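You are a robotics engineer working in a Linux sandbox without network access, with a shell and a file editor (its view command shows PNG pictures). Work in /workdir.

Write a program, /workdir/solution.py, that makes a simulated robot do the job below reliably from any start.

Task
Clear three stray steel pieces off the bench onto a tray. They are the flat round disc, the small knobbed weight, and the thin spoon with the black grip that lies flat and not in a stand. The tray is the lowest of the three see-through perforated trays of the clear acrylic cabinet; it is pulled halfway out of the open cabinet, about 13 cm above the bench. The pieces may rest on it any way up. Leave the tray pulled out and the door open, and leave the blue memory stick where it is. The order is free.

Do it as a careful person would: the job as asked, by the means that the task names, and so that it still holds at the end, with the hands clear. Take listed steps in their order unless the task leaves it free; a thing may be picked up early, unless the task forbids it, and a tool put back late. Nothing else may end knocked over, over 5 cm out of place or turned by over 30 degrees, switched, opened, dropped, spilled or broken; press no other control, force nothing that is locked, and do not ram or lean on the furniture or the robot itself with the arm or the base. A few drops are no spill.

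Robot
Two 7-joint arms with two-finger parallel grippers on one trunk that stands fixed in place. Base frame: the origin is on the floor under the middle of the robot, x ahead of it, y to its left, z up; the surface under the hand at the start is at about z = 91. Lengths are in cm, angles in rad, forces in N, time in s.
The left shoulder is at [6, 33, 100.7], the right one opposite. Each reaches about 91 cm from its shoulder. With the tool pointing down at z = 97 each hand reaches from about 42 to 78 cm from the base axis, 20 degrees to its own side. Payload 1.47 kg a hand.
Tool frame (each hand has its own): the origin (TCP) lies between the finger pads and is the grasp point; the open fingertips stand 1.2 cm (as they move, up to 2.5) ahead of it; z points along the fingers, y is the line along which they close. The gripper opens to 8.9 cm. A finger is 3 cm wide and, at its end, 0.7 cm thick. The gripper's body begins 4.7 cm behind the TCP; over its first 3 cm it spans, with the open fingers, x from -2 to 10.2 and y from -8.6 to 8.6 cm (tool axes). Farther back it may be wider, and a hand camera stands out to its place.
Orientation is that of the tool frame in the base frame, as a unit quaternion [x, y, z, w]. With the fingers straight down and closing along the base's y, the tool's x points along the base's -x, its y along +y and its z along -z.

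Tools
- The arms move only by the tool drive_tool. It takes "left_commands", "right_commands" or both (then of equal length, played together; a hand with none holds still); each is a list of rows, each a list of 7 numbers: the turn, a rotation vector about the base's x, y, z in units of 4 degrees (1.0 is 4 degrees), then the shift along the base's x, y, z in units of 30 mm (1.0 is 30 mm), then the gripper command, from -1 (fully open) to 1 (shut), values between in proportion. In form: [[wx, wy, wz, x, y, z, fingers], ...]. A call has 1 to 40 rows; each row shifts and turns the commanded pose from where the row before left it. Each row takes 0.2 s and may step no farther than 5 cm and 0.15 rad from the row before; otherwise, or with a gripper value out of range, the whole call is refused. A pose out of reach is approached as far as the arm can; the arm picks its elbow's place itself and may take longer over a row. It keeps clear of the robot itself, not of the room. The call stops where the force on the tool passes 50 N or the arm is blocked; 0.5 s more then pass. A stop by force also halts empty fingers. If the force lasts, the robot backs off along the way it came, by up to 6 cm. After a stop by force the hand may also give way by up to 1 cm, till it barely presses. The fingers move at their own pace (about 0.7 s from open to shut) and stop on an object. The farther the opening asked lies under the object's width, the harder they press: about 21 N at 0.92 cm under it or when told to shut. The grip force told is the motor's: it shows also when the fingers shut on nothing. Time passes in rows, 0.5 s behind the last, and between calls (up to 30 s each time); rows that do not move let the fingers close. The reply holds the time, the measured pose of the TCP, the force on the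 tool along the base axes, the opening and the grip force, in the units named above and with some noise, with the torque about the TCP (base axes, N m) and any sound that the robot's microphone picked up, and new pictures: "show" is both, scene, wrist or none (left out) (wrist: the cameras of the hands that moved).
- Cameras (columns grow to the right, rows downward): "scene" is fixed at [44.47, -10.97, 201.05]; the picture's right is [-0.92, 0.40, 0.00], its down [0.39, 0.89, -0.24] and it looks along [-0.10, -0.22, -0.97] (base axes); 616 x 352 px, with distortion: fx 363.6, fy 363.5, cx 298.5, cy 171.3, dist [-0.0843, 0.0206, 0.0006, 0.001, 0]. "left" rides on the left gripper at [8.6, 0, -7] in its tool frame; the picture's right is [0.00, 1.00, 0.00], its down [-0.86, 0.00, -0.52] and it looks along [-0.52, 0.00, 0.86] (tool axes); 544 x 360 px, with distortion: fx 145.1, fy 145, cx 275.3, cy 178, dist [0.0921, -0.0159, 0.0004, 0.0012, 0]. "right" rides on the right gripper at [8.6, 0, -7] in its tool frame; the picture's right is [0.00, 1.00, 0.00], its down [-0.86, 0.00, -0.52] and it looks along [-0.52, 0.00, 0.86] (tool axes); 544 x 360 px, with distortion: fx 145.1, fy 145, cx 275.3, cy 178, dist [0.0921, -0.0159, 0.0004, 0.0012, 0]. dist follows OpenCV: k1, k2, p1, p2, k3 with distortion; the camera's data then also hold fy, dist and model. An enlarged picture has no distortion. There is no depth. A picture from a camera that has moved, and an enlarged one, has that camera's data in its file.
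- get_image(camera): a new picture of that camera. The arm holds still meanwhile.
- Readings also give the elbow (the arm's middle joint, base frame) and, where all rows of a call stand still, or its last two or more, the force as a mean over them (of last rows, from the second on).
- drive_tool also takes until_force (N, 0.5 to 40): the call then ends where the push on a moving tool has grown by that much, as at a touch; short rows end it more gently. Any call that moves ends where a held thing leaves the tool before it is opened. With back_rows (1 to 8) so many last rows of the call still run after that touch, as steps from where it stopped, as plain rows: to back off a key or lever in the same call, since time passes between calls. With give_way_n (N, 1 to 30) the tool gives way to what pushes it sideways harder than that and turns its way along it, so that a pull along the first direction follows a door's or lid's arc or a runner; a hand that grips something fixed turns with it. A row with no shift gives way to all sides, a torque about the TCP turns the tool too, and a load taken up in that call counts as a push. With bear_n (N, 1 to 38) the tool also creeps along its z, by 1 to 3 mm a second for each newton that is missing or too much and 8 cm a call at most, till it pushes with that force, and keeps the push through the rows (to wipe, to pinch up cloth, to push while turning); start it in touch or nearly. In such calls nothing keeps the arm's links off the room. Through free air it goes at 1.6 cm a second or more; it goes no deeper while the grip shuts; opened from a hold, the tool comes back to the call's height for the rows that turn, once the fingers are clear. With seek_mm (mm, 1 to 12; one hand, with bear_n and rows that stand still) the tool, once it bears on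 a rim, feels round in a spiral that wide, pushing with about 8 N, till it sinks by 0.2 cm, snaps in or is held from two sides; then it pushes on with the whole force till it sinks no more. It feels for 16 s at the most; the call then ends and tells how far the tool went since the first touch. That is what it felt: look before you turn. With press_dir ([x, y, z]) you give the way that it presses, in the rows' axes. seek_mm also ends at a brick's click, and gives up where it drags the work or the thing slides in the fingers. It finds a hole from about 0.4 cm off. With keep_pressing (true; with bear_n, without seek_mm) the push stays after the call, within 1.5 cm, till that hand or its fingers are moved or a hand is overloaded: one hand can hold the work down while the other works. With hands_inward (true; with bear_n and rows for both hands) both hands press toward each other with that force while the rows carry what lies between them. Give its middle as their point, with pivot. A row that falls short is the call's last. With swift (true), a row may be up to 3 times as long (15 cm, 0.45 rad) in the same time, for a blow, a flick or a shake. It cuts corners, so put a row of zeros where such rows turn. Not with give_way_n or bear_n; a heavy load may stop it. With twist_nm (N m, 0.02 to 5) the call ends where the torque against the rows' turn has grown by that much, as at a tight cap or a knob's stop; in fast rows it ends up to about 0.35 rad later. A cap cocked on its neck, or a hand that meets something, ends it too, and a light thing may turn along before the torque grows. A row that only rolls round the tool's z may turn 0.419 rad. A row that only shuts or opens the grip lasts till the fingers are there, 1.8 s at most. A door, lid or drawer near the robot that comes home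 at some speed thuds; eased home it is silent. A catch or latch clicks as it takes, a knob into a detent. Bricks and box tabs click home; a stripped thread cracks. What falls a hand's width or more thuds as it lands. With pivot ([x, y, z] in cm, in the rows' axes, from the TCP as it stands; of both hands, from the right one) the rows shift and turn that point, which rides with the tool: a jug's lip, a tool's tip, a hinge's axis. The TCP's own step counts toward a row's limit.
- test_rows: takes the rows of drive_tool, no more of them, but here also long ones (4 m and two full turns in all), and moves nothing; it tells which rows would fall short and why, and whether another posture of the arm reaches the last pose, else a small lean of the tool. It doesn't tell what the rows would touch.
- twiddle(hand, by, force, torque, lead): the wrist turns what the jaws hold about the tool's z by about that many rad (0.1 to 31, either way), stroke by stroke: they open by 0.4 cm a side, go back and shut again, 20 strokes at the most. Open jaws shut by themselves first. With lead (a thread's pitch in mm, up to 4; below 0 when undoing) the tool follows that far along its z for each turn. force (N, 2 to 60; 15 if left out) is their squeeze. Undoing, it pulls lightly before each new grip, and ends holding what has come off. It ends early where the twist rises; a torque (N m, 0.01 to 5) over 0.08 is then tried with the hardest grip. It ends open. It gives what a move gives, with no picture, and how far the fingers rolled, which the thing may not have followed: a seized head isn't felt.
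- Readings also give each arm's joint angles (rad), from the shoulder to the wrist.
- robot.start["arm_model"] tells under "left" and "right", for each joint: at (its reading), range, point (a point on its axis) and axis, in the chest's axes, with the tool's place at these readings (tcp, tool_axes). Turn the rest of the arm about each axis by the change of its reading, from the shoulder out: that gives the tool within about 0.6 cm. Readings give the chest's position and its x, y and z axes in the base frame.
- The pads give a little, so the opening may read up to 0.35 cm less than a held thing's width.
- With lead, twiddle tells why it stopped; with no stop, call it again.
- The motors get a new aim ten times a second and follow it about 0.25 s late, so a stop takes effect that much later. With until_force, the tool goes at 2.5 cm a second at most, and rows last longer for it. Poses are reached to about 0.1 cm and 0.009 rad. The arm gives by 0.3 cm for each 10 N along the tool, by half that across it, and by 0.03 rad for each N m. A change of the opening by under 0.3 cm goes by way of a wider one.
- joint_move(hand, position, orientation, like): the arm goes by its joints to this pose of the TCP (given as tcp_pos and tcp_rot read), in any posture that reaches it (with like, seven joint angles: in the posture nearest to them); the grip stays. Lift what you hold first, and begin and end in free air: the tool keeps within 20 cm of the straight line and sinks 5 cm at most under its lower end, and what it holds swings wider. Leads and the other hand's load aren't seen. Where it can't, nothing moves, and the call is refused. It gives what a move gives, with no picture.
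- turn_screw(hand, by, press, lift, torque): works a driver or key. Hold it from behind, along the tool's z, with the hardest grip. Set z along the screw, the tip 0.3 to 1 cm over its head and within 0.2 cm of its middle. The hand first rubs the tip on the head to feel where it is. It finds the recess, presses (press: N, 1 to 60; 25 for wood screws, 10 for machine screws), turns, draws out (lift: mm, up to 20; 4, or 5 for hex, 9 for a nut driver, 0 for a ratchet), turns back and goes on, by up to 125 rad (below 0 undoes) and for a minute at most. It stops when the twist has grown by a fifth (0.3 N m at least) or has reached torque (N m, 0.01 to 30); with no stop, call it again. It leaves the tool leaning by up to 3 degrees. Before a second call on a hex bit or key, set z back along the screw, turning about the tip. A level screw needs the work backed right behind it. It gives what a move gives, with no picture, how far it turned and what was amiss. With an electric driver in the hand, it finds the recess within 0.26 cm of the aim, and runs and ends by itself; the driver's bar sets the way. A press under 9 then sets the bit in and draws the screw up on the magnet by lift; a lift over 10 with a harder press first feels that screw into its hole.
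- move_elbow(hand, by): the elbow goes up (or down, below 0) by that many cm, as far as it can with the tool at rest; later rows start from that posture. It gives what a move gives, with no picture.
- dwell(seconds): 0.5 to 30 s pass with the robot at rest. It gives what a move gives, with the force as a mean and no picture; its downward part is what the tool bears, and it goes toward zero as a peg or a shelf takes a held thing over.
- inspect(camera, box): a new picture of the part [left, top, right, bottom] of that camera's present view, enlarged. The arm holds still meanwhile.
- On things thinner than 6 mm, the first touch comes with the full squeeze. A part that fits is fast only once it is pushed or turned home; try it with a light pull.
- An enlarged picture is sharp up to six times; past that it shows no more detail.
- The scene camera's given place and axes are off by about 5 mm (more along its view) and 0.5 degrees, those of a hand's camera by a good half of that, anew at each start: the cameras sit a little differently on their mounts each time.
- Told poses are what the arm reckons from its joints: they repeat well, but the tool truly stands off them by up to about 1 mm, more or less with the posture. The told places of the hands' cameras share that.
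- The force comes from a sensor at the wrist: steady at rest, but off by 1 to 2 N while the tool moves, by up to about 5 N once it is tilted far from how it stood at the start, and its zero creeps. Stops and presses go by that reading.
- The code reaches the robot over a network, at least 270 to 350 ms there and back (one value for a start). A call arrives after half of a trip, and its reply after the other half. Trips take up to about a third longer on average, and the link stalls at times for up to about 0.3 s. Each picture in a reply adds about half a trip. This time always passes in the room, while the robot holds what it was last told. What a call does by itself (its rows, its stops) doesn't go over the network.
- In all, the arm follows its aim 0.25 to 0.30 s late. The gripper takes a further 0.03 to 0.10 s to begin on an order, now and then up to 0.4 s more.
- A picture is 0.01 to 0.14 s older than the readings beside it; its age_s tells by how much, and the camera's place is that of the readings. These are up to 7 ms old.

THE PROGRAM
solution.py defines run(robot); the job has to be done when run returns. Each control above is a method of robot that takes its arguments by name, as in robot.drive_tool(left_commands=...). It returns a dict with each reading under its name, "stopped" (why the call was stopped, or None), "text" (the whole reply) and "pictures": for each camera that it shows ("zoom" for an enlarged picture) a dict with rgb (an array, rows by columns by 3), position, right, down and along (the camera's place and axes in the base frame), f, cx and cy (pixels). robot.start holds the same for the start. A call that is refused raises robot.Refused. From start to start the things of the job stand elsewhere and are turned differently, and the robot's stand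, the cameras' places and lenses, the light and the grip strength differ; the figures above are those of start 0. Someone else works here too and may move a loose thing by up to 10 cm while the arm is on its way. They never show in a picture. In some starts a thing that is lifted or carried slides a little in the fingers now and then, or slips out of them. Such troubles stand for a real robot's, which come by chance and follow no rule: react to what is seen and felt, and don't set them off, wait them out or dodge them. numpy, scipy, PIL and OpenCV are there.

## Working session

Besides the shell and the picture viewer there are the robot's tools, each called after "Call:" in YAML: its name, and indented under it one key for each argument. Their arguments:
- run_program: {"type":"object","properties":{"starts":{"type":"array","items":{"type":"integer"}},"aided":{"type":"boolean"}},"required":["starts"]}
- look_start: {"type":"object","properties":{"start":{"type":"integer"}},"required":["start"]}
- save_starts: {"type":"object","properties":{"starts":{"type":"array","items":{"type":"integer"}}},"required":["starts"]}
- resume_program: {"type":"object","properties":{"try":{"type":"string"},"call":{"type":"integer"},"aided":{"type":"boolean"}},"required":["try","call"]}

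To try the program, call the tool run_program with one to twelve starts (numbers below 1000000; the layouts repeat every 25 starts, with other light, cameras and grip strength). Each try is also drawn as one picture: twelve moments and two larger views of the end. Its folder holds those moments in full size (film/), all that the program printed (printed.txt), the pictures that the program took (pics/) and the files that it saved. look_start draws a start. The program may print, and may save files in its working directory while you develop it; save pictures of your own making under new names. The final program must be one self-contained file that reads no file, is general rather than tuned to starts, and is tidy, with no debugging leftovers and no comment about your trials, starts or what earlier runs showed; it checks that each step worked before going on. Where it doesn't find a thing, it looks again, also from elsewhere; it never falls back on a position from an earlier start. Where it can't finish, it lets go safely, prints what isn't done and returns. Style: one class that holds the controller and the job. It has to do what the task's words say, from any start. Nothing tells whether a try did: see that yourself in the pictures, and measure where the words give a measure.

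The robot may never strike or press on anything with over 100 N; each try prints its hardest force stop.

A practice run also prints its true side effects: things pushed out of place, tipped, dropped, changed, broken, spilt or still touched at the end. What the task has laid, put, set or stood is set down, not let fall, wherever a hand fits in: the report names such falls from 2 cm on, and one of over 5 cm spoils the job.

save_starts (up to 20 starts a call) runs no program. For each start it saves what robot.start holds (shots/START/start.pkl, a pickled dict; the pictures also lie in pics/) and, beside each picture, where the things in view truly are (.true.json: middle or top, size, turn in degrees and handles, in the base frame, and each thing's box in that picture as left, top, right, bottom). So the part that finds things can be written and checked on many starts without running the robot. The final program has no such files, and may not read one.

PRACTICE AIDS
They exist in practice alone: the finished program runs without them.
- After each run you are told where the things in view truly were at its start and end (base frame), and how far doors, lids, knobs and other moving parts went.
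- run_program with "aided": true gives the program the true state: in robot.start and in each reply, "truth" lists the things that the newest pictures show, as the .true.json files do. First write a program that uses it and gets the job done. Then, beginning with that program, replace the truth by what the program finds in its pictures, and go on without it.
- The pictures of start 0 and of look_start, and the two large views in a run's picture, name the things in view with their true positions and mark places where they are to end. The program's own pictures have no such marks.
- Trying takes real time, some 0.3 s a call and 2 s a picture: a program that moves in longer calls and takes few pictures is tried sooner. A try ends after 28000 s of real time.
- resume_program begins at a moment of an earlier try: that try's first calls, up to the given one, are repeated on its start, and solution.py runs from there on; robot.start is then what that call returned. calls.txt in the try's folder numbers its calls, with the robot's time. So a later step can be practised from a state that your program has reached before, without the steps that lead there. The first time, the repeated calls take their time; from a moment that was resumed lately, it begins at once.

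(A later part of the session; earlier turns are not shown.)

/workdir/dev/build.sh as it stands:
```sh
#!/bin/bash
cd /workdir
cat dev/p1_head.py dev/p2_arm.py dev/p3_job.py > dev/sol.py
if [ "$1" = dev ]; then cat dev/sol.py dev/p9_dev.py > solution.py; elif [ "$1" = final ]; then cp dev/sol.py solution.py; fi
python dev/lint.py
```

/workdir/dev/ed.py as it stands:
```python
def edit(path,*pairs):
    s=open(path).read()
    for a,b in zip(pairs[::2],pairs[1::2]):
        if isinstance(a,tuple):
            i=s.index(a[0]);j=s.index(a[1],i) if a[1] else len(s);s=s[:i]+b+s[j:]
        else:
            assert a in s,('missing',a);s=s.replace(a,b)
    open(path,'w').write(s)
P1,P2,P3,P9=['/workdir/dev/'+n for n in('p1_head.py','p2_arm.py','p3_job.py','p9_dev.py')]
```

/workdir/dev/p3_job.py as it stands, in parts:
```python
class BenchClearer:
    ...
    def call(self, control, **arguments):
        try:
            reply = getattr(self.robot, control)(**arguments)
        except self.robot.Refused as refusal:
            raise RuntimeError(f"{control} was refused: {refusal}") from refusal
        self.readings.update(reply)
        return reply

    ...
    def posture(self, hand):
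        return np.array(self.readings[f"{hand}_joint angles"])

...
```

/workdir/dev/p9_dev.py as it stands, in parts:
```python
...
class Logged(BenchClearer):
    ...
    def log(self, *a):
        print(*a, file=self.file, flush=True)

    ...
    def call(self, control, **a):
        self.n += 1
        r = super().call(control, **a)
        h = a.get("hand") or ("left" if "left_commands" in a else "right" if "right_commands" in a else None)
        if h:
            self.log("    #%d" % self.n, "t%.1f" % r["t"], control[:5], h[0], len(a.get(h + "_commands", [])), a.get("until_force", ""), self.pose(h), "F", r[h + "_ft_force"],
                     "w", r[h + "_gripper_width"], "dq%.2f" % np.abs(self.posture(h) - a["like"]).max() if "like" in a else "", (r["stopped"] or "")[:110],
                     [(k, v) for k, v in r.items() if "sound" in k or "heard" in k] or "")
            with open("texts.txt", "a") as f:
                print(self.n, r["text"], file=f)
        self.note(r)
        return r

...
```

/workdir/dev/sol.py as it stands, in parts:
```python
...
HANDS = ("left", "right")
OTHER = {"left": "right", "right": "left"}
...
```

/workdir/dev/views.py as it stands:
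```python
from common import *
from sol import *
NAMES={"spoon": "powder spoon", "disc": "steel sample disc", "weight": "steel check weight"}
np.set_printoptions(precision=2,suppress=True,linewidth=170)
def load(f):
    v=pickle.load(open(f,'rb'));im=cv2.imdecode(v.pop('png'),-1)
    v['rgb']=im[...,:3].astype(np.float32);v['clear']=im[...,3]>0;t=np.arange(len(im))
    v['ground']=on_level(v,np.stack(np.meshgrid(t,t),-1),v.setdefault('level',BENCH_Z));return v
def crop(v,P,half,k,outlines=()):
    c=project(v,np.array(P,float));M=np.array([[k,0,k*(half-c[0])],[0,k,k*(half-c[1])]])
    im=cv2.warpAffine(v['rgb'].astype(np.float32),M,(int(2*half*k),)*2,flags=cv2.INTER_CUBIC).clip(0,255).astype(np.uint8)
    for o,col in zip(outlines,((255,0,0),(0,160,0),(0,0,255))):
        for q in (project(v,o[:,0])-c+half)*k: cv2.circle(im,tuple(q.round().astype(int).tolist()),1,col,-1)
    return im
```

Call:
run_program:
  starts: [115,116,117,118,119,120,121,122,123,124,125,131]
  aided: false

```text
start 115: the program ran to its end; ended at 243 s after 126 calls; force stops 0; side effects: none; picture: runs/021_start115/film.png
truly, at the start (base frame, cm): powder spoon middle [71.4, 3.5, 92.4], turned 136.0 degrees; lower acrylic shelf top [95.9, 20.4, 104.2], turned -49.0 degrees; steel sample disc middle [70.3, 41.9, 91.4], turned 44.0 degrees; steel check weight middle [73.1, 27.0, 93.0], turned -29.0 degrees
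truly, at the end (base frame, cm): powder spoon middle [82.0, 23.9, 105.6], turned -139.0 degrees; lower acrylic shelf top [95.9, 20.4, 104.2], turned -49.0 degrees; steel sample disc middle [85.0, 17.9, 104.6], turned 10.0 degrees; steel check weight middle [89.8, 9.4, 106.2], turned -63.0 degrees; balance front door middle [33.4, 71.6, 109.9], slid to 0.0 (shut 0.0, open 16.0); balance power key middle [48.2, 61.7, 95.9], slid to -0.0 (shut 0.0, open 0.2); balance tare key middle [51.1, 64.5, 95.9], slid to -0.0 (shut 0.0, open 0.2)
truly, parts that move: balance front door slides from 0 (shut) to 160 (open) mm: 0 at the start, 0 to 0 on the way, 0 at the end; balance power key slides from 0 (shut) to 2 (open) mm: -0 at the start, -0 to -0 on the way, -0 at the end; balance tare key slides from 0 (shut) to 2 (open) mm: -0 at the start, -0 to -0 on the way, -0 at the end; acrylic cabinet door turns from 0 (shut) to 100 (open) degrees: 100 at the start, 100 to 100 on the way, 100 at the end; lower acrylic tray slides from 0 (shut) to 170 (open) mm: 170 at the start, 170 to 170 on the way, 170 at the end; middle acrylic tray slides from 0 (shut) to 170 (open) mm: 0 at the start, 0 to 0 on the way, 0 at the end; top acrylic tray slides from 0 (shut) to 170 (open) mm: 0 at the start, 0 to 0 on the way, 0 at the end; balance calibrate key slides from 0 (shut) to 2 (open) mm: -0 at the start, -0 to -0 on the way, -0 at the end
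Looking again: stopped in row 15 (left hand): the held thing left the tool; the commanded pose is now the measured one
All three pieces are on the tray.

start 116: the program ran to its end; ended at 211 s after 108 calls; force stops 0; side effects: none; picture: runs/021_start116/film.png
truly, at the start (base frame, cm): powder spoon middle [58.0, 2.0, 92.4], turned 91.0 degrees; lower acrylic shelf top [87.2, -3.4, 104.2], turned -94.0 degrees; steel sample disc middle [66.1, 18.2, 91.4], turned 46.0 degrees; steel check weight middle [51.3, 10.7, 93.0], turned -110.0 degrees; acrylic cabinet door middle [65.5, -23.9, 116.3], turned to 100.0 degrees (shut 0.0, open 100.0)
truly, at the end (base frame, cm): powder spoon middle [79.9, 7.9, 105.6], turned -173.0 degrees; lower acrylic shelf top [87.2, -3.4, 104.2], turned -94.0 degrees; steel sample disc middle [77.7, 0.5, 104.6], turned 13.0 degrees; steel check weight middle [77.3, -7.1, 106.2], turned -98.0 degrees; acrylic cabinet door middle [65.5, -23.9, 116.3], turned to 100.0 degrees (shut 0.0, open 100.0)
truly, parts that move: acrylic cabinet door turns from 0 (shut) to 100 (open) degrees: 100 at the start, 100 to 100 on the way, 100 at the end; lower acrylic tray slides from 0 (shut) to 170 (open) mm: 170 at the start, 169.9 to 170 on the way, 169.9 at the end; middle acrylic tray slides from 0 (shut) to 170 (open) mm: 0 at the start, 0 to 0 on the way, 0 at the end; top acrylic tray slides from 0 (shut) to 170 (open) mm: 0 at the start, 0 to 0 on the way, 0 at the end; balance power key slides from 0 (shut) to 2 (open) mm: -0 at the start, -0 to -0 on the way, -0 at the end
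All three pieces are on the tray.

start 117: the program ran to its end; ended at 265 s after 103 calls; force stops 0; side effects: none; picture: runs/021_start117/film.png
truly, at the start (base frame, cm): powder spoon middle [38.9, -36.1, 92.4], turned 46.0 degrees; lower acrylic shelf top [55.8, -60.6, 104.2], turned -139.0 degrees; steel sample disc middle [71.6, 2.4, 91.4], turned 136.0 degrees; steel check weight middle [60.0, -3.9, 93.0], turned -130.0 degrees; acrylic cabinet door middle [25.9, -59.7, 116.3], turned to 100.0 degrees (shut 0.0, open 100.0); lower acrylic tray middle [55.2, -60.0, 103.9], slid to 17.0 (shut 0.0, open 17.0); top acrylic tray middle [66.4, -72.8, 127.9], slid to 0.0 (shut 0.0, open 17.0); middle acrylic tray middle [66.4, -72.8, 116.1], slid to 0.0 (shut 0.0, open 17.0); clear acrylic cabinet middle [66.9, -73.4, 116.0], turned -139.0 degrees; black dust blower middle [41.5, -80.8, 98.0], turned -135.0 degrees
truly, at the end (base frame, cm): powder spoon middle [56.6, -48.8, 105.6], turned -145.0 degrees; lower acrylic shelf top [55.8, -60.6, 104.2], turned -139.0 degrees; steel sample disc middle [52.2, -47.7, 104.6], turned 117.0 degrees; steel check weight middle [44.8, -54.3, 106.2], turned -134.0 degrees; acrylic cabinet door middle [25.9, -59.7, 116.3], turned to 100.0 degrees (shut 0.0, open 100.0); lower acrylic tray middle [55.2, -60.0, 103.9], slid to 17.0 (shut 0.0, open 17.0)
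truly, parts that move: acrylic cabinet door turns from 0 (shut) to 100 (open) degrees: 100 at the start, 100 to 100 on the way, 100 at the end; lower acrylic tray slides from 0 (shut) to 170 (open) mm: 170 at the start, 170 to 170 on the way, 170 at the end; top acrylic tray slides from 0 (shut) to 170 (open) mm: 0 at the start, 0 to 0 on the way, 0 at the end; middle acrylic tray slides from 0 (shut) to 170 (open) mm: 0 at the start, 0 to 0 on the way, 0 at the end; balance power key slides from 0 (shut) to 2 (open) mm: -0 at the start, -0 to -0 on the way, -0 at the end; balance tare key slides from 0 (shut) to 2 (open) mm: -0 at the start, -0 to -0 on the way, -0 at the end; green water tap turns from 0 (shut) to 180 (open) degrees: 0 at the start, 0 to 0 on the way, 0 at the end; balance front door slides from 0 (shut) to 160 (open) mm: 0 at the start, 0 to 0 on the way, 0 at the end
All three pieces are on the tray.

start 118: the program ran to its end; ended at 328 s after 159 calls; force stops 0; side effects: none; picture: runs/021_start118/film.png
truly, at the start (base frame, cm): powder spoon middle [38.0, -13.0, 92.4], turned 91.0 degrees; lower acrylic shelf top [67.2, -18.4, 104.2], turned -94.0 degrees; steel sample disc middle [29.0, 22.2, 91.4], turned -176.0 degrees; steel check weight middle [60.8, 3.4, 93.0], turned 83.0 degrees; acrylic cabinet door middle [45.5, -38.9, 116.3], turned to 100.0 degrees (shut 0.0, open 100.0); blue memory stick middle [53.0, 12.8, 91.5], turned -90.0 degrees; lower acrylic tray middle [66.4, -18.4, 103.9], slid to 17.0 (shut 0.0, open 17.0)
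truly, at the end (base frame, cm): powder spoon middle [60.2, -6.0, 105.6], turned 176.0 degrees; lower acrylic shelf top [67.2, -18.4, 104.2], turned -94.0 degrees; steel sample disc middle [57.8, -14.5, 104.6], turned -111.0 degrees; steel check weight middle [57.3, -21.8, 106.2], turned 75.0 degrees; acrylic cabinet door middle [45.5, -38.9, 116.3], turned to 100.0 degrees (shut 0.0, open 100.0); balance front door middle [59.2, 62.0, 109.9], slid to 0.0 (shut 0.0, open 16.0)
truly, parts that move: acrylic cabinet door turns from 0 (shut) to 100 (open) degrees: 100 at the start, 100 to 100 on the way, 100 at the end; lower acrylic tray slides from 0 (shut) to 170 (open) mm: 170 at the start, 169.9 to 170 on the way, 169.9 at the end; middle acrylic tray slides from 0 (shut) to 170 (open) mm: 0 at the start, 0 to 0 on the way, 0 at the end; top acrylic tray slides from 0 (shut) to 170 (open) mm: 0 at the start, 0 to 0 on the way, 0 at the end; balance power key slides from 0 (shut) to 2 (open) mm: -0 at the start, -0 to -0 on the way, -0 at the end; balance tare key slides from 0 (shut) to 2 (open) mm: -0 at the start, -0 to -0 on the way, -0 at the end; balance calibrate key slides from 0 (shut) to 2 (open) mm: -0 at the start, -0 to -0 on the way, -0 at the end; balance print key slides from 0 (shut) to 2 (open) mm: -0 at the start, -0 to -0 on the way, -0 at the end
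Looking again: the weight has slid in the fingers
All three pieces are on the tray.

start 119: the program ran to its end; ended at 208 s after 102 calls; force stops 0; side effects: none; picture: runs/021_start119/film.png
truly, at the start (base frame, cm): powder spoon middle [58.0, -3.0, 92.4], turned 91.0 degrees; lower acrylic shelf top [87.2, -8.4, 104.2], turned -94.0 degrees; steel sample disc middle [50.2, 5.1, 91.4], turned 84.0 degrees; steel check weight middle [71.0, 31.2, 93.0], turned -114.0 degrees; acrylic cabinet door middle [65.5, -28.9, 116.3], turned to 100.0 degrees (shut 0.0, open 100.0)
truly, at the end (base frame, cm): powder spoon middle [80.1, 2.5, 105.6], turned -173.0 degrees; lower acrylic shelf top [87.2, -8.4, 104.2], turned -94.0 degrees; steel sample disc middle [78.0, -4.9, 104.6], turned 95.0 degrees; steel check weight middle [75.2, -12.1, 106.2], turned -102.0 degrees; acrylic cabinet door middle [65.5, -28.9, 116.3], turned to 100.0 degrees (shut 0.0, open 100.0)
truly, parts that move: acrylic cabinet door turns from 0 (shut) to 100 (open) degrees: 100 at the start, 100 to 100 on the way, 100 at the end; lower acrylic tray slides from 0 (shut) to 170 (open) mm: 170 at the start, 170 to 170 on the way, 170 at the end; middle acrylic tray slides from 0 (shut) to 170 (open) mm: 0 at the start, 0 to 0 on the way, 0 at the end; top acrylic tray slides from 0 (shut) to 170 (open) mm: 0 at the start, 0 to 0 on the way, 0 at the end; balance power key slides from 0 (shut) to 2 (open) mm: -0 at the start, -0 to -0 on the way, -0 at the end; balance tare key slides from 0 (shut) to 2 (open) mm: -0 at the start, -0 to -0 on the way, -0 at the end; balance calibrate key slides from 0 (shut) to 2 (open) mm: -0 at the start, -0 to -0 on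 the way, -0 at the end; balance print key slides from 0 (shut) to 2 (open) mm: -0 at the start, -0 to -0 on the way, -0 at the end
All three pieces are on the tray.

start 120: the program ran to its end; ended at 210 s after 104 calls; force stops 0; side effects: none; picture: runs/021_start120/film.png
truly, at the start (base frame, cm): powder spoon middle [58.0, -3.0, 92.4], turned 91.0 degrees; lower acrylic shelf top [87.2, -8.4, 104.2], turned -94.0 degrees; steel sample disc middle [47.8, 22.0, 91.4], turned -57.0 degrees; steel check weight middle [72.6, 13.8, 93.0], turned -84.0 degrees; acrylic cabinet door middle [65.5, -28.9, 116.3], turned to 100.0 degrees (shut 0.0, open 100.0)
truly, at the end (base frame, cm): powder spoon middle [79.8, 2.6, 105.6], turned -173.0 degrees; lower acrylic shelf top [87.2, -8.4, 104.2], turned -94.0 degrees; steel sample disc middle [77.8, -4.8, 104.6], turned -46.0 degrees; steel check weight middle [75.1, -12.2, 106.2], turned -104.0 degrees; acrylic cabinet door middle [65.5, -28.9, 116.3], turned to 100.0 degrees (shut 0.0, open 100.0)
truly, parts that move: acrylic cabinet door turns from 0 (shut) to 100 (open) degrees: 100 at the start, 100 to 100 on the way, 100 at the end; lower acrylic tray slides from 0 (shut) to 170 (open) mm: 170 at the start, 170 to 170 on the way, 170 at the end; top acrylic tray slides from 0 (shut) to 170 (open) mm: 0 at the start, 0 to 0 on the way, 0 at the end; middle acrylic tray slides from 0 (shut) to 170 (open) mm: 0 at the start, 0 to 0 on the way, 0 at the end; balance power key slides from 0 (shut) to 2 (open) mm: -0 at the start, -0 to -0 on the way, -0 at the end; balance tare key slides from 0 (shut) to 2 (open) mm: -0 at the start, -0 to -0 on the way, -0 at the end; balance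 calibrate key slides from 0 (shut) to 2 (open) mm: -0 at the start, -0 to -0 on the way, -0 at the end; green water tap turns from 0 (shut) to 180 (open) degrees: 0 at the start, 0 to 0 on the way, 0 at the end
All three pieces are on the tray.

start 121: the program ran to its end; ended at 250 s after 115 calls; force stops 0; side effects: none; picture: runs/021_start121/film.png
truly, at the start (base frame, cm): powder spoon middle [38.9, -36.1, 92.4], turned 46.0 degrees; lower acrylic shelf top [55.7, -60.6, 104.2], turned -139.0 degrees; steel sample disc middle [79.3, -27.2, 91.4], turned 175.0 degrees; steel check weight middle [56.4, -42.3, 93.0], turned 136.0 degrees; acrylic cabinet door middle [25.9, -59.7, 116.3], turned to 100.0 degrees (shut 0.0, open 100.0)
truly, at the end (base frame, cm): powder spoon middle [61.0, -46.9, 105.6], turned -52.0 degrees; lower acrylic shelf top [55.7, -60.6, 104.2], turned -139.0 degrees; steel sample disc middle [51.5, -51.2, 104.6], turned -159.0 degrees; steel check weight middle [45.8, -56.0, 106.2], turned 132.0 degrees; acrylic cabinet door middle [25.9, -59.7, 116.3], turned to 100.0 degrees (shut 0.0, open 100.0); lower acrylic tray middle [55.2, -60.0, 103.9], slid to 16.99 (shut 0.0, open 17.0)
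truly, parts that move: acrylic cabinet door turns from 0 (shut) to 100 (open) degrees: 100 at the start, 100 to 100 on the way, 100 at the end; lower acrylic tray slides from 0 (shut) to 170 (open) mm: 170 at the start, 169.9 to 170 on the way, 169.9 at the end; middle acrylic tray slides from 0 (shut) to 170 (open) mm: 0 at the start, 0 to 0 on the way, 0 at the end; top acrylic tray slides from 0 (shut) to 170 (open) mm: 0 at the start, 0 to 0 on the way, 0 at the end; balance power key slides from 0 (shut) to 2 (open) mm: -0 at the start, -0 to -0 on the way, -0 at the end; balance tare key slides from 0 (shut) to 2 (open) mm: -0 at the start, -0 to -0 on the way, -0 at the end; balance calibrate key slides from 0 (shut) to 2 (open) mm: -0 at the start, -0 to -0 on the way, -0 at the end; balance print key slides from 0 (shut) to 2 (open) mm: -0 at the start, -0 to -0 on the way, -0 at the end
All three pieces are on the tray.

start 122: the program ran to its end; ended at 225 s after 108 calls; force stops 0; side effects: none; picture: runs/021_start122/film.png
truly, at the start (base frame, cm): powder spoon middle [58.0, -3.0, 92.4], turned 91.0 degrees; lower acrylic shelf top [87.2, -8.4, 104.2], turned -94.0 degrees; steel sample disc middle [51.3, 20.7, 91.4], turned 28.0 degrees; steel check weight middle [66.9, -4.8, 93.0], turned -151.0 degrees; acrylic cabinet door middle [65.5, -28.9, 116.3], turned to 100.0 degrees (shut 0.0, open 100.0)
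truly, at the end (base frame, cm): powder spoon middle [79.7, 2.3, 105.6], turned -174.0 degrees; lower acrylic shelf top [87.2, -8.4, 104.2], turned -94.0 degrees; steel sample disc middle [78.0, -5.3, 104.6], turned 23.0 degrees; steel check weight middle [75.1, -12.4, 106.2], turned -155.0 degrees; acrylic cabinet door middle [65.5, -28.9, 116.3], turned to 100.0 degrees (shut 0.0, open 100.0)
truly, parts that move: acrylic cabinet door turns from 0 (shut) to 100 (open) degrees: 100 at the start, 100 to 100 on the way, 100 at the end; lower acrylic tray slides from 0 (shut) to 170 (open) mm: 170 at the start, 170 to 170 on the way, 170 at the end; middle acrylic tray slides from 0 (shut) to 170 (open) mm: 0 at the start, 0 to 0 on the way, 0 at the end; top acrylic tray slides from 0 (shut) to 170 (open) mm: 0 at the start, 0 to 0 on the way, 0 at the end; green water tap turns from 0 (shut) to 180 (open) degrees: 0 at the start, 0 to 0 on the way, 0 at the end
All three pieces are on the tray.

start 123: the program ran to its end; ended at 326 s after 164 calls; force stops 0; side effects: none; picture: runs/021_start123/film.png
truly, at the start (base frame, cm): powder spoon middle [58.0, -8.0, 92.4], turned 91.0 degrees; lower acrylic shelf top [87.2, -13.4, 104.2], turned -94.0 degrees; steel sample disc middle [57.1, 10.1, 91.4], turned -142.0 degrees; steel check weight middle [59.5, 25.6, 93.0], turned -111.0 degrees; acrylic cabinet door middle [65.5, -33.9, 116.3], turned to 100.0 degrees (shut 0.0, open 100.0)
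truly, at the end (base frame, cm): powder spoon middle [80.2, -1.2, 105.6], turned 176.0 degrees; lower acrylic shelf top [87.2, -13.4, 104.2], turned -94.0 degrees; steel sample disc middle [76.0, -7.2, 104.6], turned 133.0 degrees; steel check weight middle [75.2, -16.9, 106.2], turned 160.0 degrees; acrylic cabinet door middle [65.5, -33.9, 116.3], turned to 100.0 degrees (shut 0.0, open 100.0)
truly, parts that move: acrylic cabinet door turns from 0 (shut) to 100 (open) degrees: 100 at the start, 100 to 100 on the way, 100 at the end; lower acrylic tray slides from 0 (shut) to 170 (open) mm: 170 at the start, 170 to 170 on the way, 170 at the end; top acrylic tray slides from 0 (shut) to 170 (open) mm: 0 at the start, 0 to 0 on the way, 0 at the end; middle acrylic tray slides from 0 (shut) to 170 (open) mm: 0 at the start, 0 to 0 on the way, 0 at the end; balance power key slides from 0 (shut) to 2 (open) mm: -0 at the start, -0 to -0 on the way, -0 at the end; balance tare key slides from 0 (shut) to 2 (open) mm: -0 at the start, -0 to -0 on the way, -0 at the end; balance calibrate key slides from 0 (shut) to 2 (open) mm: -0 at the start, -0 to -0 on the way, -0 at the end; balance front door slides from 0 (shut) to 160 (open) mm: 0 at the start, 0 to 0 on the way, 0 at the end
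Looking again: the fingers missed the weight
Looking again: stopped in row 8 (right hand): the held thing left the tool; the commanded pose is now the measured one
All three pieces are on the tray.

start 124: the program ran to its end; ended at 219 s after 101 calls; force stops 0; side effects: none; picture: runs/021_start124/film.png
truly, at the start (base frame, cm): powder spoon middle [35.4, -39.6, 92.4], turned 46.0 degrees; lower acrylic shelf top [52.2, -64.1, 104.2], turned -139.0 degrees; steel sample disc middle [77.9, -23.6, 91.4], turned -171.0 degrees; steel check weight middle [41.9, -39.0, 93.0], turned -143.0 degrees; acrylic cabinet door middle [22.3, -63.2, 116.3], turned to 100.0 degrees (shut 0.0, open 100.0); lower acrylic tray middle [51.7, -63.5, 103.9], slid to 17.0 (shut 0.0, open 17.0)
truly, at the end (base frame, cm): powder spoon middle [59.0, -52.1, 105.6], turned -72.0 degrees; lower acrylic shelf top [52.2, -64.1, 104.2], turned -139.0 degrees; steel sample disc middle [48.0, -54.8, 104.6], turned -160.0 degrees; steel check weight middle [41.2, -58.1, 106.2], turned 94.0 degrees; acrylic cabinet door middle [22.3, -63.2, 116.3], turned to 100.0 degrees (shut 0.0, open 100.0)
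truly, parts that move: acrylic cabinet door turns from 0 (shut) to 100 (open) degrees: 100 at the start, 100 to 100 on the way, 100 at the end; lower acrylic tray slides from 0 (shut) to 170 (open) mm: 170 at the start, 170 to 170 on the way, 170 at the end; top acrylic tray slides from 0 (shut) to 170 (open) mm: 0 at the start, 0 to 0 on the way, 0 at the end; middle acrylic tray slides from 0 (shut) to 170 (open) mm: 0 at the start, 0 to 0 on the way, 0 at the end; balance power key slides from 0 (shut) to 2 (open) mm: -0 at the start, -0 to -0 on the way, -0 at the end; balance front door slides from 0 (shut) to 160 (open) mm: 0 at the start, 0 to 0 on the way, 0 at the end; weighing pan slides from 0 (shut) to 3 (open) mm: 0 at the start, 0 to 0 on the way, 0 at the end; balance tare key slides from 0 (shut) to 2 (open) mm: -0 at the start, -0 to -0 on the way, -0 at the end
All three pieces are on the tray.

start 125: the program ran to its end; ended at 738 s after 394 calls; force stops 0; side effects: none; picture: runs/021_start125/film.png
truly, at the start (base frame, cm): powder spoon middle [35.4, -39.6, 92.4], turned 46.0 degrees; lower acrylic shelf top [52.2, -64.1, 104.2], turned -139.0 degrees; steel sample disc middle [53.2, -13.2, 91.4], turned 144.0 degrees; steel check weight middle [47.3, -45.9, 93.0], turned -137.0 degrees; acrylic cabinet door middle [22.3, -63.2, 116.3], turned to 100.0 degrees (shut 0.0, open 100.0)
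truly, at the end (base frame, cm): powder spoon middle [58.8, -51.6, 105.6], turned -72.0 degrees; lower acrylic shelf top [52.2, -64.1, 104.2], turned -139.0 degrees; steel sample disc middle [48.3, -54.6, 104.6], turned 110.0 degrees; steel check weight middle [47.3, -45.9, 93.0], turned -137.0 degrees; acrylic cabinet door middle [22.3, -63.2, 116.3], turned to 100.0 degrees (shut 0.0, open 100.0); lower acrylic tray middle [51.7, -63.5, 103.9], slid to 17.0 (shut 0.0, open 17.0); blue memory stick middle [64.2, -31.9, 91.5], turned -135.0 degrees
truly, parts that move: acrylic cabinet door turns from 0 (shut) to 100 (open) degrees: 100 at the start, 100 to 100 on the way, 100 at the end; lower acrylic tray slides from 0 (shut) to 170 (open) mm: 170 at the start, 170 to 170 on the way, 170 at the end; top acrylic tray slides from 0 (shut) to 170 (open) mm: 0 at the start, 0 to 0 on the way, 0 at the end; middle acrylic tray slides from 0 (shut) to 170 (open) mm: 0 at the start, 0 to 0 on the way, 0 at the end; balance power key slides from 0 (shut) to 2 (open) mm: -0 at the start, -0 to -0 on the way, -0 at the end; balance tare key slides from 0 (shut) to 2 (open) mm: -0 at the start, -0 to -0 on the way, -0 at the end; balance calibrate key slides from 0 (shut) to 2 (open) mm: -0 at the start, -0 to -0 on the way, -0 at the end; balance print key slides from 0 (shut) to 2 (open) mm: -0 at the start, -0 to -0 on the way, -0 at the end
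Looking again: the fingers missed the disc
Looking again: the weight isn't where it seemed to be
Looking again: the weight isn't where it seemed to be
Looking again: the weight isn't where it seemed to be
Looking again: the weight isn't where it seemed to be
Looking again: the weight isn't where it seemed to be
Looking again: the weight isn't where it seemed to be
All three pieces are on the tray.

start 131: the program ran to its end; ended at 812 s after 512 calls; force stops 0; side effects: none; picture: runs/021_start131/film.png
truly, at the start (base frame, cm): powder spoon middle [58.0, -3.0, 92.4], turned 91.0 degrees; lower acrylic shelf top [87.2, -8.4, 104.2], turned -94.0 degrees; steel sample disc middle [69.6, 15.1, 91.4], turned -20.0 degrees; steel check weight middle [73.4, -2.3, 93.0], turned 173.0 degrees; acrylic cabinet door middle [65.5, -28.9, 116.3], turned to 100.0 degrees (shut 0.0, open 100.0)
truly, at the end (base frame, cm): powder spoon middle [58.0, -3.0, 92.4], turned 91.0 degrees; lower acrylic shelf top [87.2, -8.4, 104.2], turned -94.0 degrees; steel sample disc middle [69.6, 15.1, 91.4], turned -20.0 degrees; steel check weight middle [73.4, -2.3, 93.0], turned 173.0 degrees; acrylic cabinet door middle [65.5, -28.9, 116.3], turned to 100.0 degrees (shut 0.0, open 100.0); lower acrylic tray middle [86.4, -8.4, 103.9], slid to 17.0 (shut 0.0, open 17.0); blue memory stick middle [73.0, 22.8, 91.5], turned -90.0 degrees
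truly, parts that move: acrylic cabinet door turns from 0 (shut) to 100 (open) degrees: 100 at the start, 100 to 100 on the way, 100 at the end; lower acrylic tray slides from 0 (shut) to 170 (open) mm: 170 at the start, 170 to 170 on the way, 170 at the end; middle acrylic tray slides from 0 (shut) to 170 (open) mm: 0 at the start, 0 to 0 on the way, 0 at the end; top acrylic tray slides from 0 (shut) to 170 (open) mm: 0 at the start, 0 to 0 on the way, 0 at the end; balance power key slides from 0 (shut) to 2 (open) mm: -0 at the start, -0 to -0 on the way, -0 at the end; balance tare key slides from 0 (shut) to 2 (open) mm: -0 at the start, -0 to -0 on the way, -0 at the end; balance front door slides from 0 (shut) to 160 (open) mm: 0 at the start, 0 to 0 on the way, 0 at the end
Looking again: the left arm took another posture
Looking again: the left arm took another posture
Looking again: the left arm took another posture
Looking again: the left arm took another posture
Looking again: the left arm took another posture
Looking again: the left arm took another posture
Looking again: the left arm took another posture
Looking again: the left arm took another posture
Looking again: the left arm took another posture
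Looking again: the left arm took another posture
Looking again: the left arm took another posture
Looking again: the left arm took another posture
Looking again: the left arm took another posture
Looking again: the left arm took another posture
Looking again: the left arm took another posture
Not done: not seen on the tray: spoon, disc, weight.
```

View /workdir/runs/021_start131/film.png

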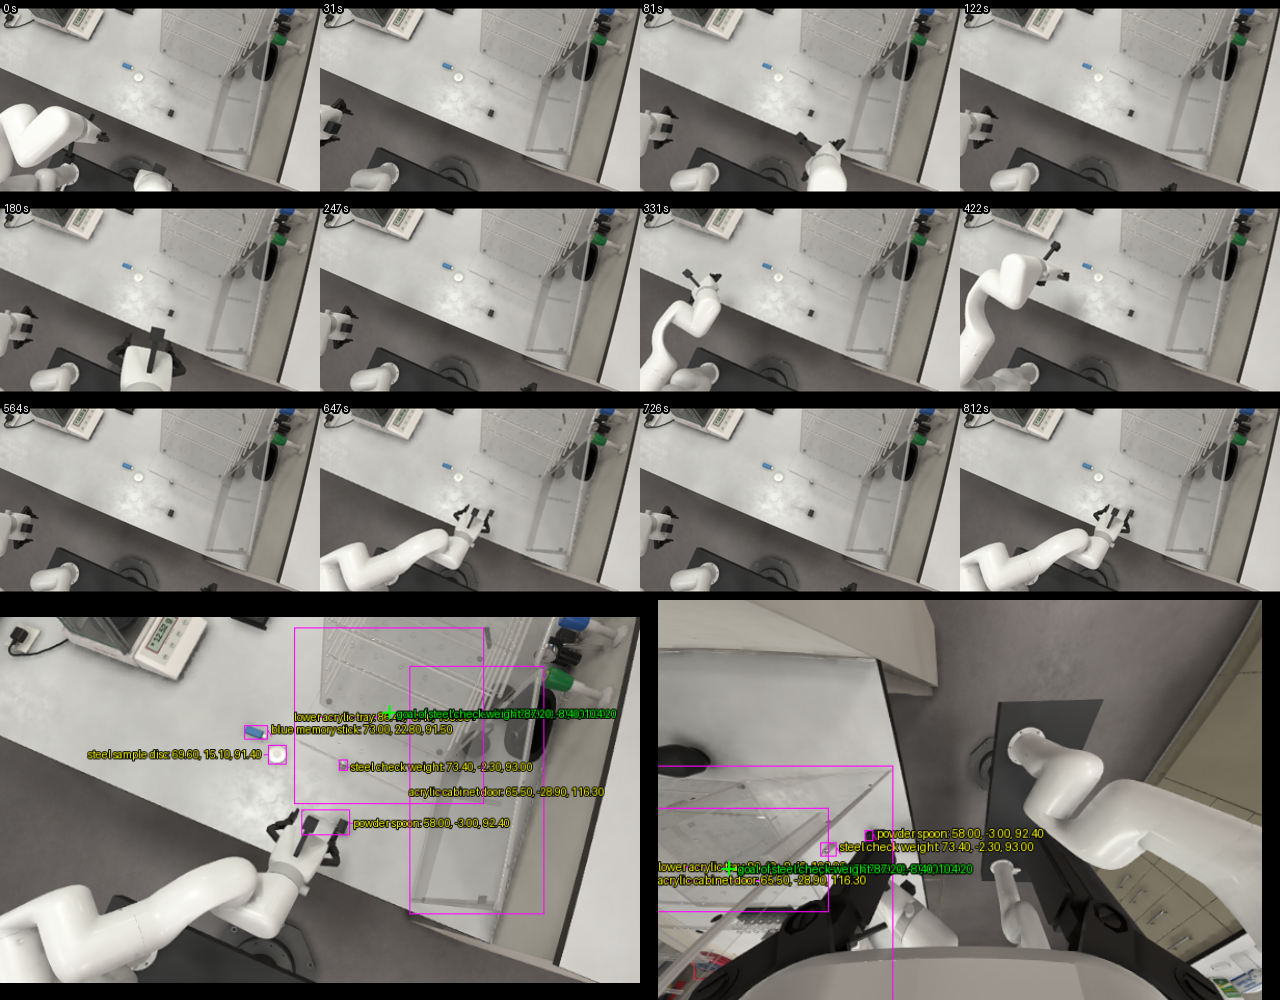

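```bash
cd /workdir/runs/021_start131; ls; ls pics | wc -l; head -c 6000 calls.txt
```

```text
calls.txt
film
film.png
pics
printed.txt
solution.py
626
1 0.3 s get_image
2 0.8 s inspect
3 1.4 s inspect
4 1.9 s inspect
5 2.4 s inspect
6 2.9 s inspect
7 3.4 s inspect
8 3.9 s inspect
9 4.5 s inspect
10 5.0 s inspect
11 13.8 s joint_move
12 15.5 s joint_move
13 17.5 s joint_move
14 19.4 s joint_move
15 21.4 s joint_move
16 23.4 s joint_move
17 23.7 s get_image
18 24.2 s inspect
19 24.7 s inspect
20 25.1 s inspect
21 25.6 s inspect
22 28.5 s joint_move
23 30.1 s joint_move
24 30.7 s get_image
25 31.1 s inspect
26 31.6 s inspect
27 32.1 s inspect
28 32.5 s inspect
29 33.0 s inspect
30 33.5 s inspect
31 34.0 s inspect
32 34.5 s inspect
33 34.9 s inspect
34 45.7 s joint_move
35 47.5 s joint_move
36 47.8 s get_image
37 48.3 s inspect
38 48.8 s inspect
39 49.2 s inspect
40 49.7 s inspect
41 57.1 s joint_move
42 59.1 s joint_move
43 61.2 s joint_move
44 63.0 s joint_move
45 65.0 s joint_move
46 66.8 s joint_move
47 68.1 s joint_move
48 70.7 s joint_move
49 73.1 s joint_move
50 73.4 s get_image
51 73.9 s inspect
52 74.5 s inspect
53 74.9 s inspect
54 75.4 s inspect
55 78.1 s joint_move
56 80.7 s joint_move
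57 82.4 s joint_move
58 83.8 s joint_move
59 84.3 s get_image
60 84.7 s inspect
61 85.2 s inspect
62 85.7 s inspect
63 86.2 s inspect
64 86.7 s inspect
65 87.2 s inspect
66 87.7 s inspect
67 88.2 s inspect
68 88.6 s inspect
69 102.5 s joint_move
70 104.3 s joint_move
71 104.6 s get_image
72 105.0 s inspect
73 105.5 s inspect
74 106.0 s inspect
75 106.5 s inspect
76 114.5 s joint_move
77 116.7 s joint_move
78 119.6 s joint_move
79 122.2 s joint_move
80 123.7 s joint_move
81 125.3 s joint_move
82 127.7 s joint_move
83 129.7 s joint_move
84 130.0 s get_image
85 130.4 s inspect
86 131.0 s inspect
87 131.4 s inspect
88 131.9 s inspect
89 135.4 s joint_move
90 137.0 s joint_move
91 137.5 s get_image
92 138.0 s inspect
93 138.4 s inspect
94 138.9 s inspect
95 139.4 s inspect
96 139.8 s inspect
97 140.2 s inspect
98 140.7 s inspect
99 141.2 s inspect
100 141.6 s inspect
101 154.2 s joint_move
102 156.7 s joint_move
103 158.5 s joint_move
104 158.8 s get_image
105 159.5 s inspect
106 159.9 s inspect
107 160.4 s inspect
108 160.8 s inspect
109 169.2 s joint_move
110 171.3 s joint_move
111 173.5 s joint_move
112 175.4 s joint_move
113 177.7 s joint_move
114 179.7 s joint_move
115 182.1 s joint_move
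116 182.4 s get_image
117 182.9 s inspect
118 183.4 s inspect
119 183.8 s inspect
120 184.3 s inspect
121 187.7 s joint_move
122 189.3 s joint_move
123 189.8 s get_image
124 190.3 s inspect
125 190.8 s inspect
126 191.3 s inspect
127 191.8 s inspect
128 192.3 s inspect
129 192.8 s inspect
130 193.3 s inspect
131 193.9 s inspect
132 194.3 s inspect
133 207.8 s joint_move
134 209.8 s joint_move
135 211.5 s joint_move
136 211.8 s get_image
137 212.2 s inspect
138 212.8 s inspect
139 213.3 s inspect
140 213.8 s inspect
141 221.1 s joint_move
142 223.2 s joint_move
143 225.3 s joint_move
144 227.3 s joint_move
145 229.7 s joint_move
146 231.0 s joint_move
147 232.3 s joint_move
148 234.7 s joint_move
149 236.3 s joint_move
150 236.6 s get_image
151 237.0 s inspect
152 237.5 s inspect
153 238.1 s inspect
154 238.5 s inspect
155 242.1 s joint_move
156 243.8 s joint_move
157 245.6 s joint_move
158 246.9 s joint_move
159 247.4 s get_image
160 247.8 s inspect
161 248.4 s inspect
162 248.8 s inspect
163 249.3 s inspect
164 249.8 s inspect
165 250.3 s inspect
166 250.8 s inspect
167 251.3 s inspect
168 251.8 s inspect
169 262.8 s joint_move
170 264.5 s joint_move
171 264.8 s get_image
172 265.3 s inspect
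173 265.8 s inspect
174 266.3 s inspect
175 266.7 s inspect
176 273.7 s joint_move
177 275.8 s joint_move
178 278.7 s joint_move
179 281.3 s joint_move
180 282.8 s joint_move
181 285.4 s joint_move
182 287.1 s joint_move
183 288.8 s joint_move
184 289.2 s get_image
185 289.7 s inspect
186 290.1 s inspect
187 290.6 s inspect
188 291.1 s inspect
189 294.5 s joint_move
190 296.1 s joint_move
191 296.6 s get_image
192 297.1 s inspect
193 297.6 s inspect
194 298.1 s inspect
195 298.5 s inspect
196 299.0 s inspect
197 299.5 s inspect
198 300.0 s inspect
199 300.5 s inspect
200 301.0 s inspect
201 313.2 s joint_move
202 315.0 s joint_move
203 316.8 s joint_move
204 317.1 s get_image
205 317.5 s inspect
206 318.0 s inspect
207 318.5 s inspect
208 318.9 s inspect
209 325.8 s joint_move
210 328.6 s joint_move
211 331.4 s joint_move
212 333.2 s joint_move
213 335.5 s joint_move
214 336.9 s joint_move
215 338.8 s joint_move
216 340.5 s joint_move
217 342.4 s joint_move
218 342.7 s get_image
219 343.2 s inspect
220 343.7 s inspect
221 344.2 s inspect
222 344.7 s inspect
223 347.4 s joint_move
224 349.1 s joint_move
225 349.6 s get_image
226 350.1 s inspect
227 350.6 s inspect
228 351.1 s inspect
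229 351.6 s inspect
230 352.1 s inspect
231 352.6 s inspect
232 353.0 s inspect
233 353.5 s inspect
234 354.0 s inspect
235 365.7 s joint_move
236 368.3 s joint_move
237 370.0 s joint_move
238 370.3 s get_image
239 370.7 s inspect
240 371.2 s inspect
241 371.7 s inspect
242 372.2 s inspect
243 379.9 s joint_move
244 381.8 s joint_move
245 384.8 s joint_move
246 387.4 s joint_move
247 389.1 s joint_move
248 391.5 s joint_move
249 393.1 s joint_move
250 393.4 s get_image
251 393.8 s inspect
252 394.2 s inspect
253 394.7 s inspect
254 395.2 s inspect
255 398.5 s joint_move
256 400.1 s joint_move
257 400.6 s get_image
258 401.1 s inspect
259 401.6 s inspect
260 402.0 s inspect
261 402.5 s inspect
262 403.0 s inspect
263 403.4 s inspect
264 404.0 s inspect
265 404.5 s inspect
266 405.0 s inspect
267 417.1 s joint_move
268 419.1 s joint_move
269 421.6 s joint_move
270 421.9 s get_image
271 422.3 s inspect
272 422.8 s inspect
273 423.3 s inspect
274 423.8 s inspect
275 431.6 s joint_move
276 433.5 s joint_move
277 436.4 s joint_move
278 438.2 s joint_move
279 440.5 s joint_move
280 441.9 s joint_move
281 443.3 s joint_move
282 444.8 s joint_move
283 446.6 s joint_move
284 446.9 s get_image
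285 447.4 s inspect
286 447.8 s inspect
287 448.3 s inspect
288 448.7 s inspect
289 451.4 s joint_move
290 453.2 s 
```

View /workdir/runs/021_start125/film.png

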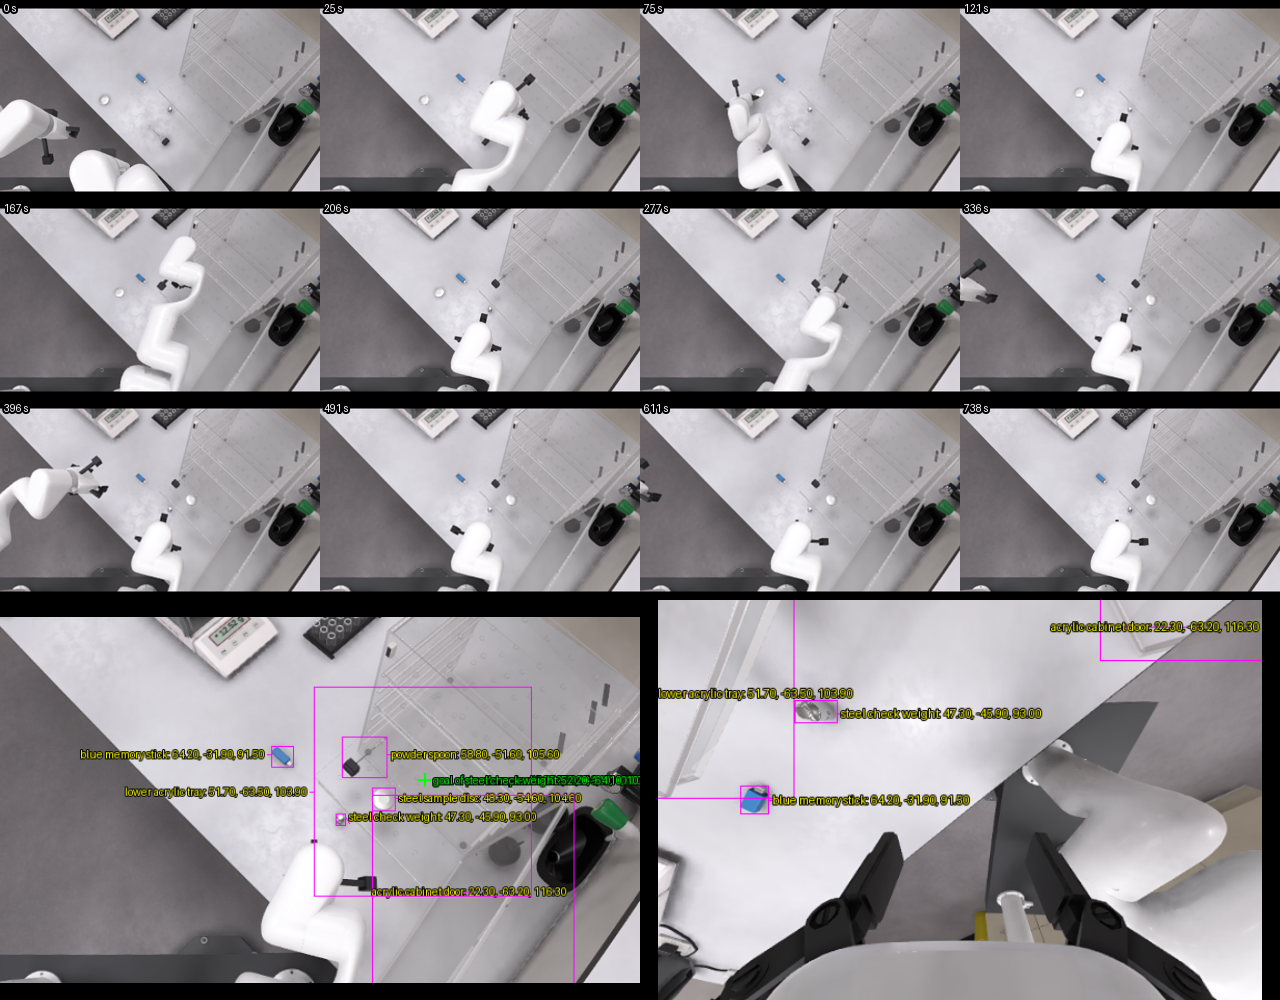

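```bash
cd /workdir/dev; cat > /tmp/e.py <<'EOF'
import sys; sys.path.insert(0,'/workdir/dev')
from ed import *
edit(P9,
'''        r = super().call(control, **a)
''',
'''        before = {h: self.posture(h) for h in HANDS}
        r = super().call(control, **a)
        if "like" in a:
            with open("joints.txt", "a") as f:
                print(self.n, a["hand"], *before[a["hand"]], *np.round(a["like"], 3), *self.posture(a["hand"]), *before[OTHER[a["hand"]]], file=f)
            if np.abs(self.posture(a["hand"]) - a["like"]).max() > 0.15:
                self.log("      from", before[a["hand"]], "like", np.array(a["like"]), "got", self.posture(a["hand"]))
''')
EOF
python /tmp/e.py; ./build.sh dev; cat lg.sh; cat at.py
```

```text
long lines 0
#!/bin/bash
# short log of runs
for d in "$@"; do echo "== $d"; grep -v "^    #" $d/log.txt | grep -v "~\|^cam\|^tray" | sed 's/  */ /g; s/ 91\. \]/]/g; s/\[ /[/g; s/ \]/]/g; s/ flat//g; s/ upright//g; s/ y4 / /g; s/ y4[89] / /g; s/ -\?0\.\]/]/g; s/ stick.*//; s/^\(pick.*t-\?[0-9]*\) \[.*/\1/' | awk '/^ view/{printf "v%s ", $2; next}{print}'; done
from views import *
ims=[]
for a in sys.argv[1:]:
    f,*p=a.split(',');r,n=f.split(':');v=load('runs/%s/view%s.pkl'%(r.replace('_','_start'),n));t=v['tray'];h=float(p[2]) if len(p)>2 else 7
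    im=crop(v,t.origin+about_z(t.yaw)@(float(p[0]),float(p[1]),v['level']+1.5),10*h,15/h);cv2.putText(im,a+v['camera'],(3,15),0,0.5,(255,0,0));ims.append(im)
mont(ims,'/tmp/a.png',min(4,len(ims)))
```

```bash
cd /workdir; tail -c 600 solution.py; grep -n "joints.txt" solution.py; ls; ls dev; cat dev/views.py
```

```text
aw), plan.grasp[4]]).round()), plan.grasp[:3], plan.drop[:3])
        return plan

    def survey(self):
        try:
            return super().survey()
        except RuntimeError as e:
            self.log("TROUBLE survey", e)
            raise

    def clear_bench(self):
        try:
            return super().clear_bench()
        except RuntimeError as e:
            self.log("TROUBLE", e)
            raise


def run(robot):
    t = time.time()
    job = Logged(robot)
    job.run()
    job.log("end real %.0f cpu %.0f sim %.0f" % (time.time() - t, time.process_time(), job.readings["t"]))
1337:            with open("joints.txt", "a") as f:
dev
pics
runs
shots
solution.py
start0
a1.py
a2.py
at.py
bak4
build.sh
cand.py
cand2.py
cand3.py
cand4.py
cand5.py
cand6.py
common.py
cover.py
dump.py
dump2.py
ed.py
ev.py
ev2.py
ik1.py
lg.sh
lint.py
lp.sh
ly.py
ly2.py
mont.py
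o1.py
o2.py
o3.py
o4.py
o5.py
old_p1.py
p1_head.py
p2_arm.py
p3_job.py
p8_lay.py
p9_dev.py
plan1.py
plan2.py
slides.py
sol.py
solution_013.py
solution_018.py
solution_019.py
solution_final_a.py
tmp_sol.py
v1.py
v2.py
views.py
from common import *
from sol import *
NAMES={"spoon": "powder spoon", "disc": "steel sample disc", "weight": "steel check weight"}
np.set_printoptions(precision=2,suppress=True,linewidth=170)
def load(f):
    v=pickle.load(open(f,'rb'));im=cv2.imdecode(v.pop('png'),-1)
    v['rgb']=im[...,:3].astype(np.float32);v['clear']=im[...,3]>0;t=np.arange(len(im))
    v['ground']=on_level(v,np.stack(np.meshgrid(t,t),-1),v.setdefault('level',BENCH_Z));return v
def crop(v,P,half,k,outlines=()):
    c=project(v,np.array(P,float));M=np.array([[k,0,k*(half-c[0])],[0,k,k*(half-c[1])]])
    im=cv2.warpAffine(v['rgb'].astype(np.float32),M,(int(2*half*k),)*2,flags=cv2.INTER_CUBIC).clip(0,255).astype(np.uint8)
    for o,col in zip(outlines,((255,0,0),(0,160,0),(0,0,255))):
        for q in (project(v,o[:,0])-c+half)*k: cv2.circle(im,tuple(q.round().astype(int).tolist()),1,col,-1)
    return im
```

Call:
run_program:
  starts: [125,131]
  aided: true

```text
start 125: the program ran to its end; ended at 367 s after 201 calls; force stops 0; side effects: none; picture: runs/022_start125/film.png
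truly, at the start (base frame, cm): powder spoon middle [35.4, -39.6, 92.4], turned 46.0 degrees; lower acrylic shelf top [52.2, -64.1, 104.2], turned -139.0 degrees; steel sample disc middle [53.2, -13.2, 91.4], turned 144.0 degrees; steel check weight middle [47.3, -45.9, 93.0], turned -137.0 degrees; acrylic cabinet door middle [22.3, -63.2, 116.3], turned to 100.0 degrees (shut 0.0, open 100.0)
truly, at the end (base frame, cm): powder spoon middle [58.7, -51.4, 105.6], turned -72.0 degrees; lower acrylic shelf top [52.2, -64.1, 104.2], turned -139.0 degrees; steel sample disc middle [48.2, -54.6, 104.6], turned 96.0 degrees; steel check weight middle [42.5, -59.4, 106.2], turned -171.0 degrees; acrylic cabinet door middle [22.3, -63.2, 116.3], turned to 100.0 degrees (shut 0.0, open 100.0); lower acrylic tray middle [51.7, -63.5, 103.9], slid to 17.0 (shut 0.0, open 17.0); blue memory stick middle [64.2, -31.9, 91.5], turned -135.0 degrees
truly, parts that move: acrylic cabinet door turns from 0 (shut) to 100 (open) degrees: 100 at the start, 100 to 100 on the way, 100 at the end; lower acrylic tray slides from 0 (shut) to 170 (open) mm: 170 at the start, 170 to 170 on the way, 170 at the end; top acrylic tray slides from 0 (shut) to 170 (open) mm: 0 at the start, 0 to 0 on the way, 0 at the end; middle acrylic tray slides from 0 (shut) to 170 (open) mm: 0 at the start, 0 to 0 on the way, 0 at the end; balance power key slides from 0 (shut) to 2 (open) mm: -0 at the start, -0 to -0 on the way, -0 at the end; balance tare key slides from 0 (shut) to 2 (open) mm: -0 at the start, -0 to -0 on the way, -0 at the end; green water tap turns from 0 (shut) to 180 (open) degrees: 0 at the start, 0 to 0 on the way, 0 at the end
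Looking again: the weight isn't where it seemed to be
Looking again: the weight isn't where it seemed to be
Looking again: the weight isn't where it seemed to be
Looking again: the hand's camera doesn't make out the weight on the tray
All three pieces are on the tray.

start 131: the program ran to its end; ended at 712 s after 419 calls; force stops 0; side effects: none; picture: runs/022_start131/film.png
truly, at the start (base frame, cm): powder spoon middle [58.0, -3.0, 92.4], turned 91.0 degrees; lower acrylic shelf top [87.2, -8.4, 104.2], turned -94.0 degrees; steel sample disc middle [69.6, 15.1, 91.4], turned -20.0 degrees; steel check weight middle [73.4, -2.3, 93.0], turned 173.0 degrees; acrylic cabinet door middle [65.5, -28.9, 116.3], turned to 100.0 degrees (shut 0.0, open 100.0)
truly, at the end (base frame, cm): powder spoon middle [79.7, 2.5, 105.6], turned -173.0 degrees; lower acrylic shelf top [87.2, -8.4, 104.2], turned -94.0 degrees; steel sample disc middle [77.8, -4.6, 104.6], turned -55.0 degrees; steel check weight middle [77.1, -12.3, 106.2], turned 169.0 degrees; acrylic cabinet door middle [65.5, -28.9, 116.3], turned to 100.0 degrees (shut 0.0, open 100.0)
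truly, parts that move: acrylic cabinet door turns from 0 (shut) to 100 (open) degrees: 100 at the start, 100 to 100 on the way, 100 at the end; lower acrylic tray slides from 0 (shut) to 170 (open) mm: 170 at the start, 170 to 170 on the way, 170 at the end; middle acrylic tray slides from 0 (shut) to 170 (open) mm: 0 at the start, 0 to 0 on the way, 0 at the end; top acrylic tray slides from 0 (shut) to 170 (open) mm: 0 at the start, 0 to 0 on the way, 0 at the end; balance power key slides from 0 (shut) to 2 (open) mm: -0 at the start, -0 to -0 on the way, -0 at the end; balance tare key slides from 0 (shut) to 2 (open) mm: -0 at the start, -0 to -0 on the way, -0 at the end; balance front door slides from 0 (shut) to 160 (open) mm: 0 at the start, 0 to 0 on the way, 0 at the end; balance calibrate key slides from 0 (shut) to 2 (open) mm: -0 at the start, -0 to -0 on the way, -0 at the end
Looking again: the left arm took another posture
Looking again: the left arm took another posture
Looking again: the left arm took another posture
Looking again: the left arm took another posture
Looking again: the left arm took another posture
Looking again: the left arm took another posture
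Looking again: the left arm took another posture
Looking again: the left arm took another posture
Looking again: the left arm took another posture
All three pieces are on the tray.
```

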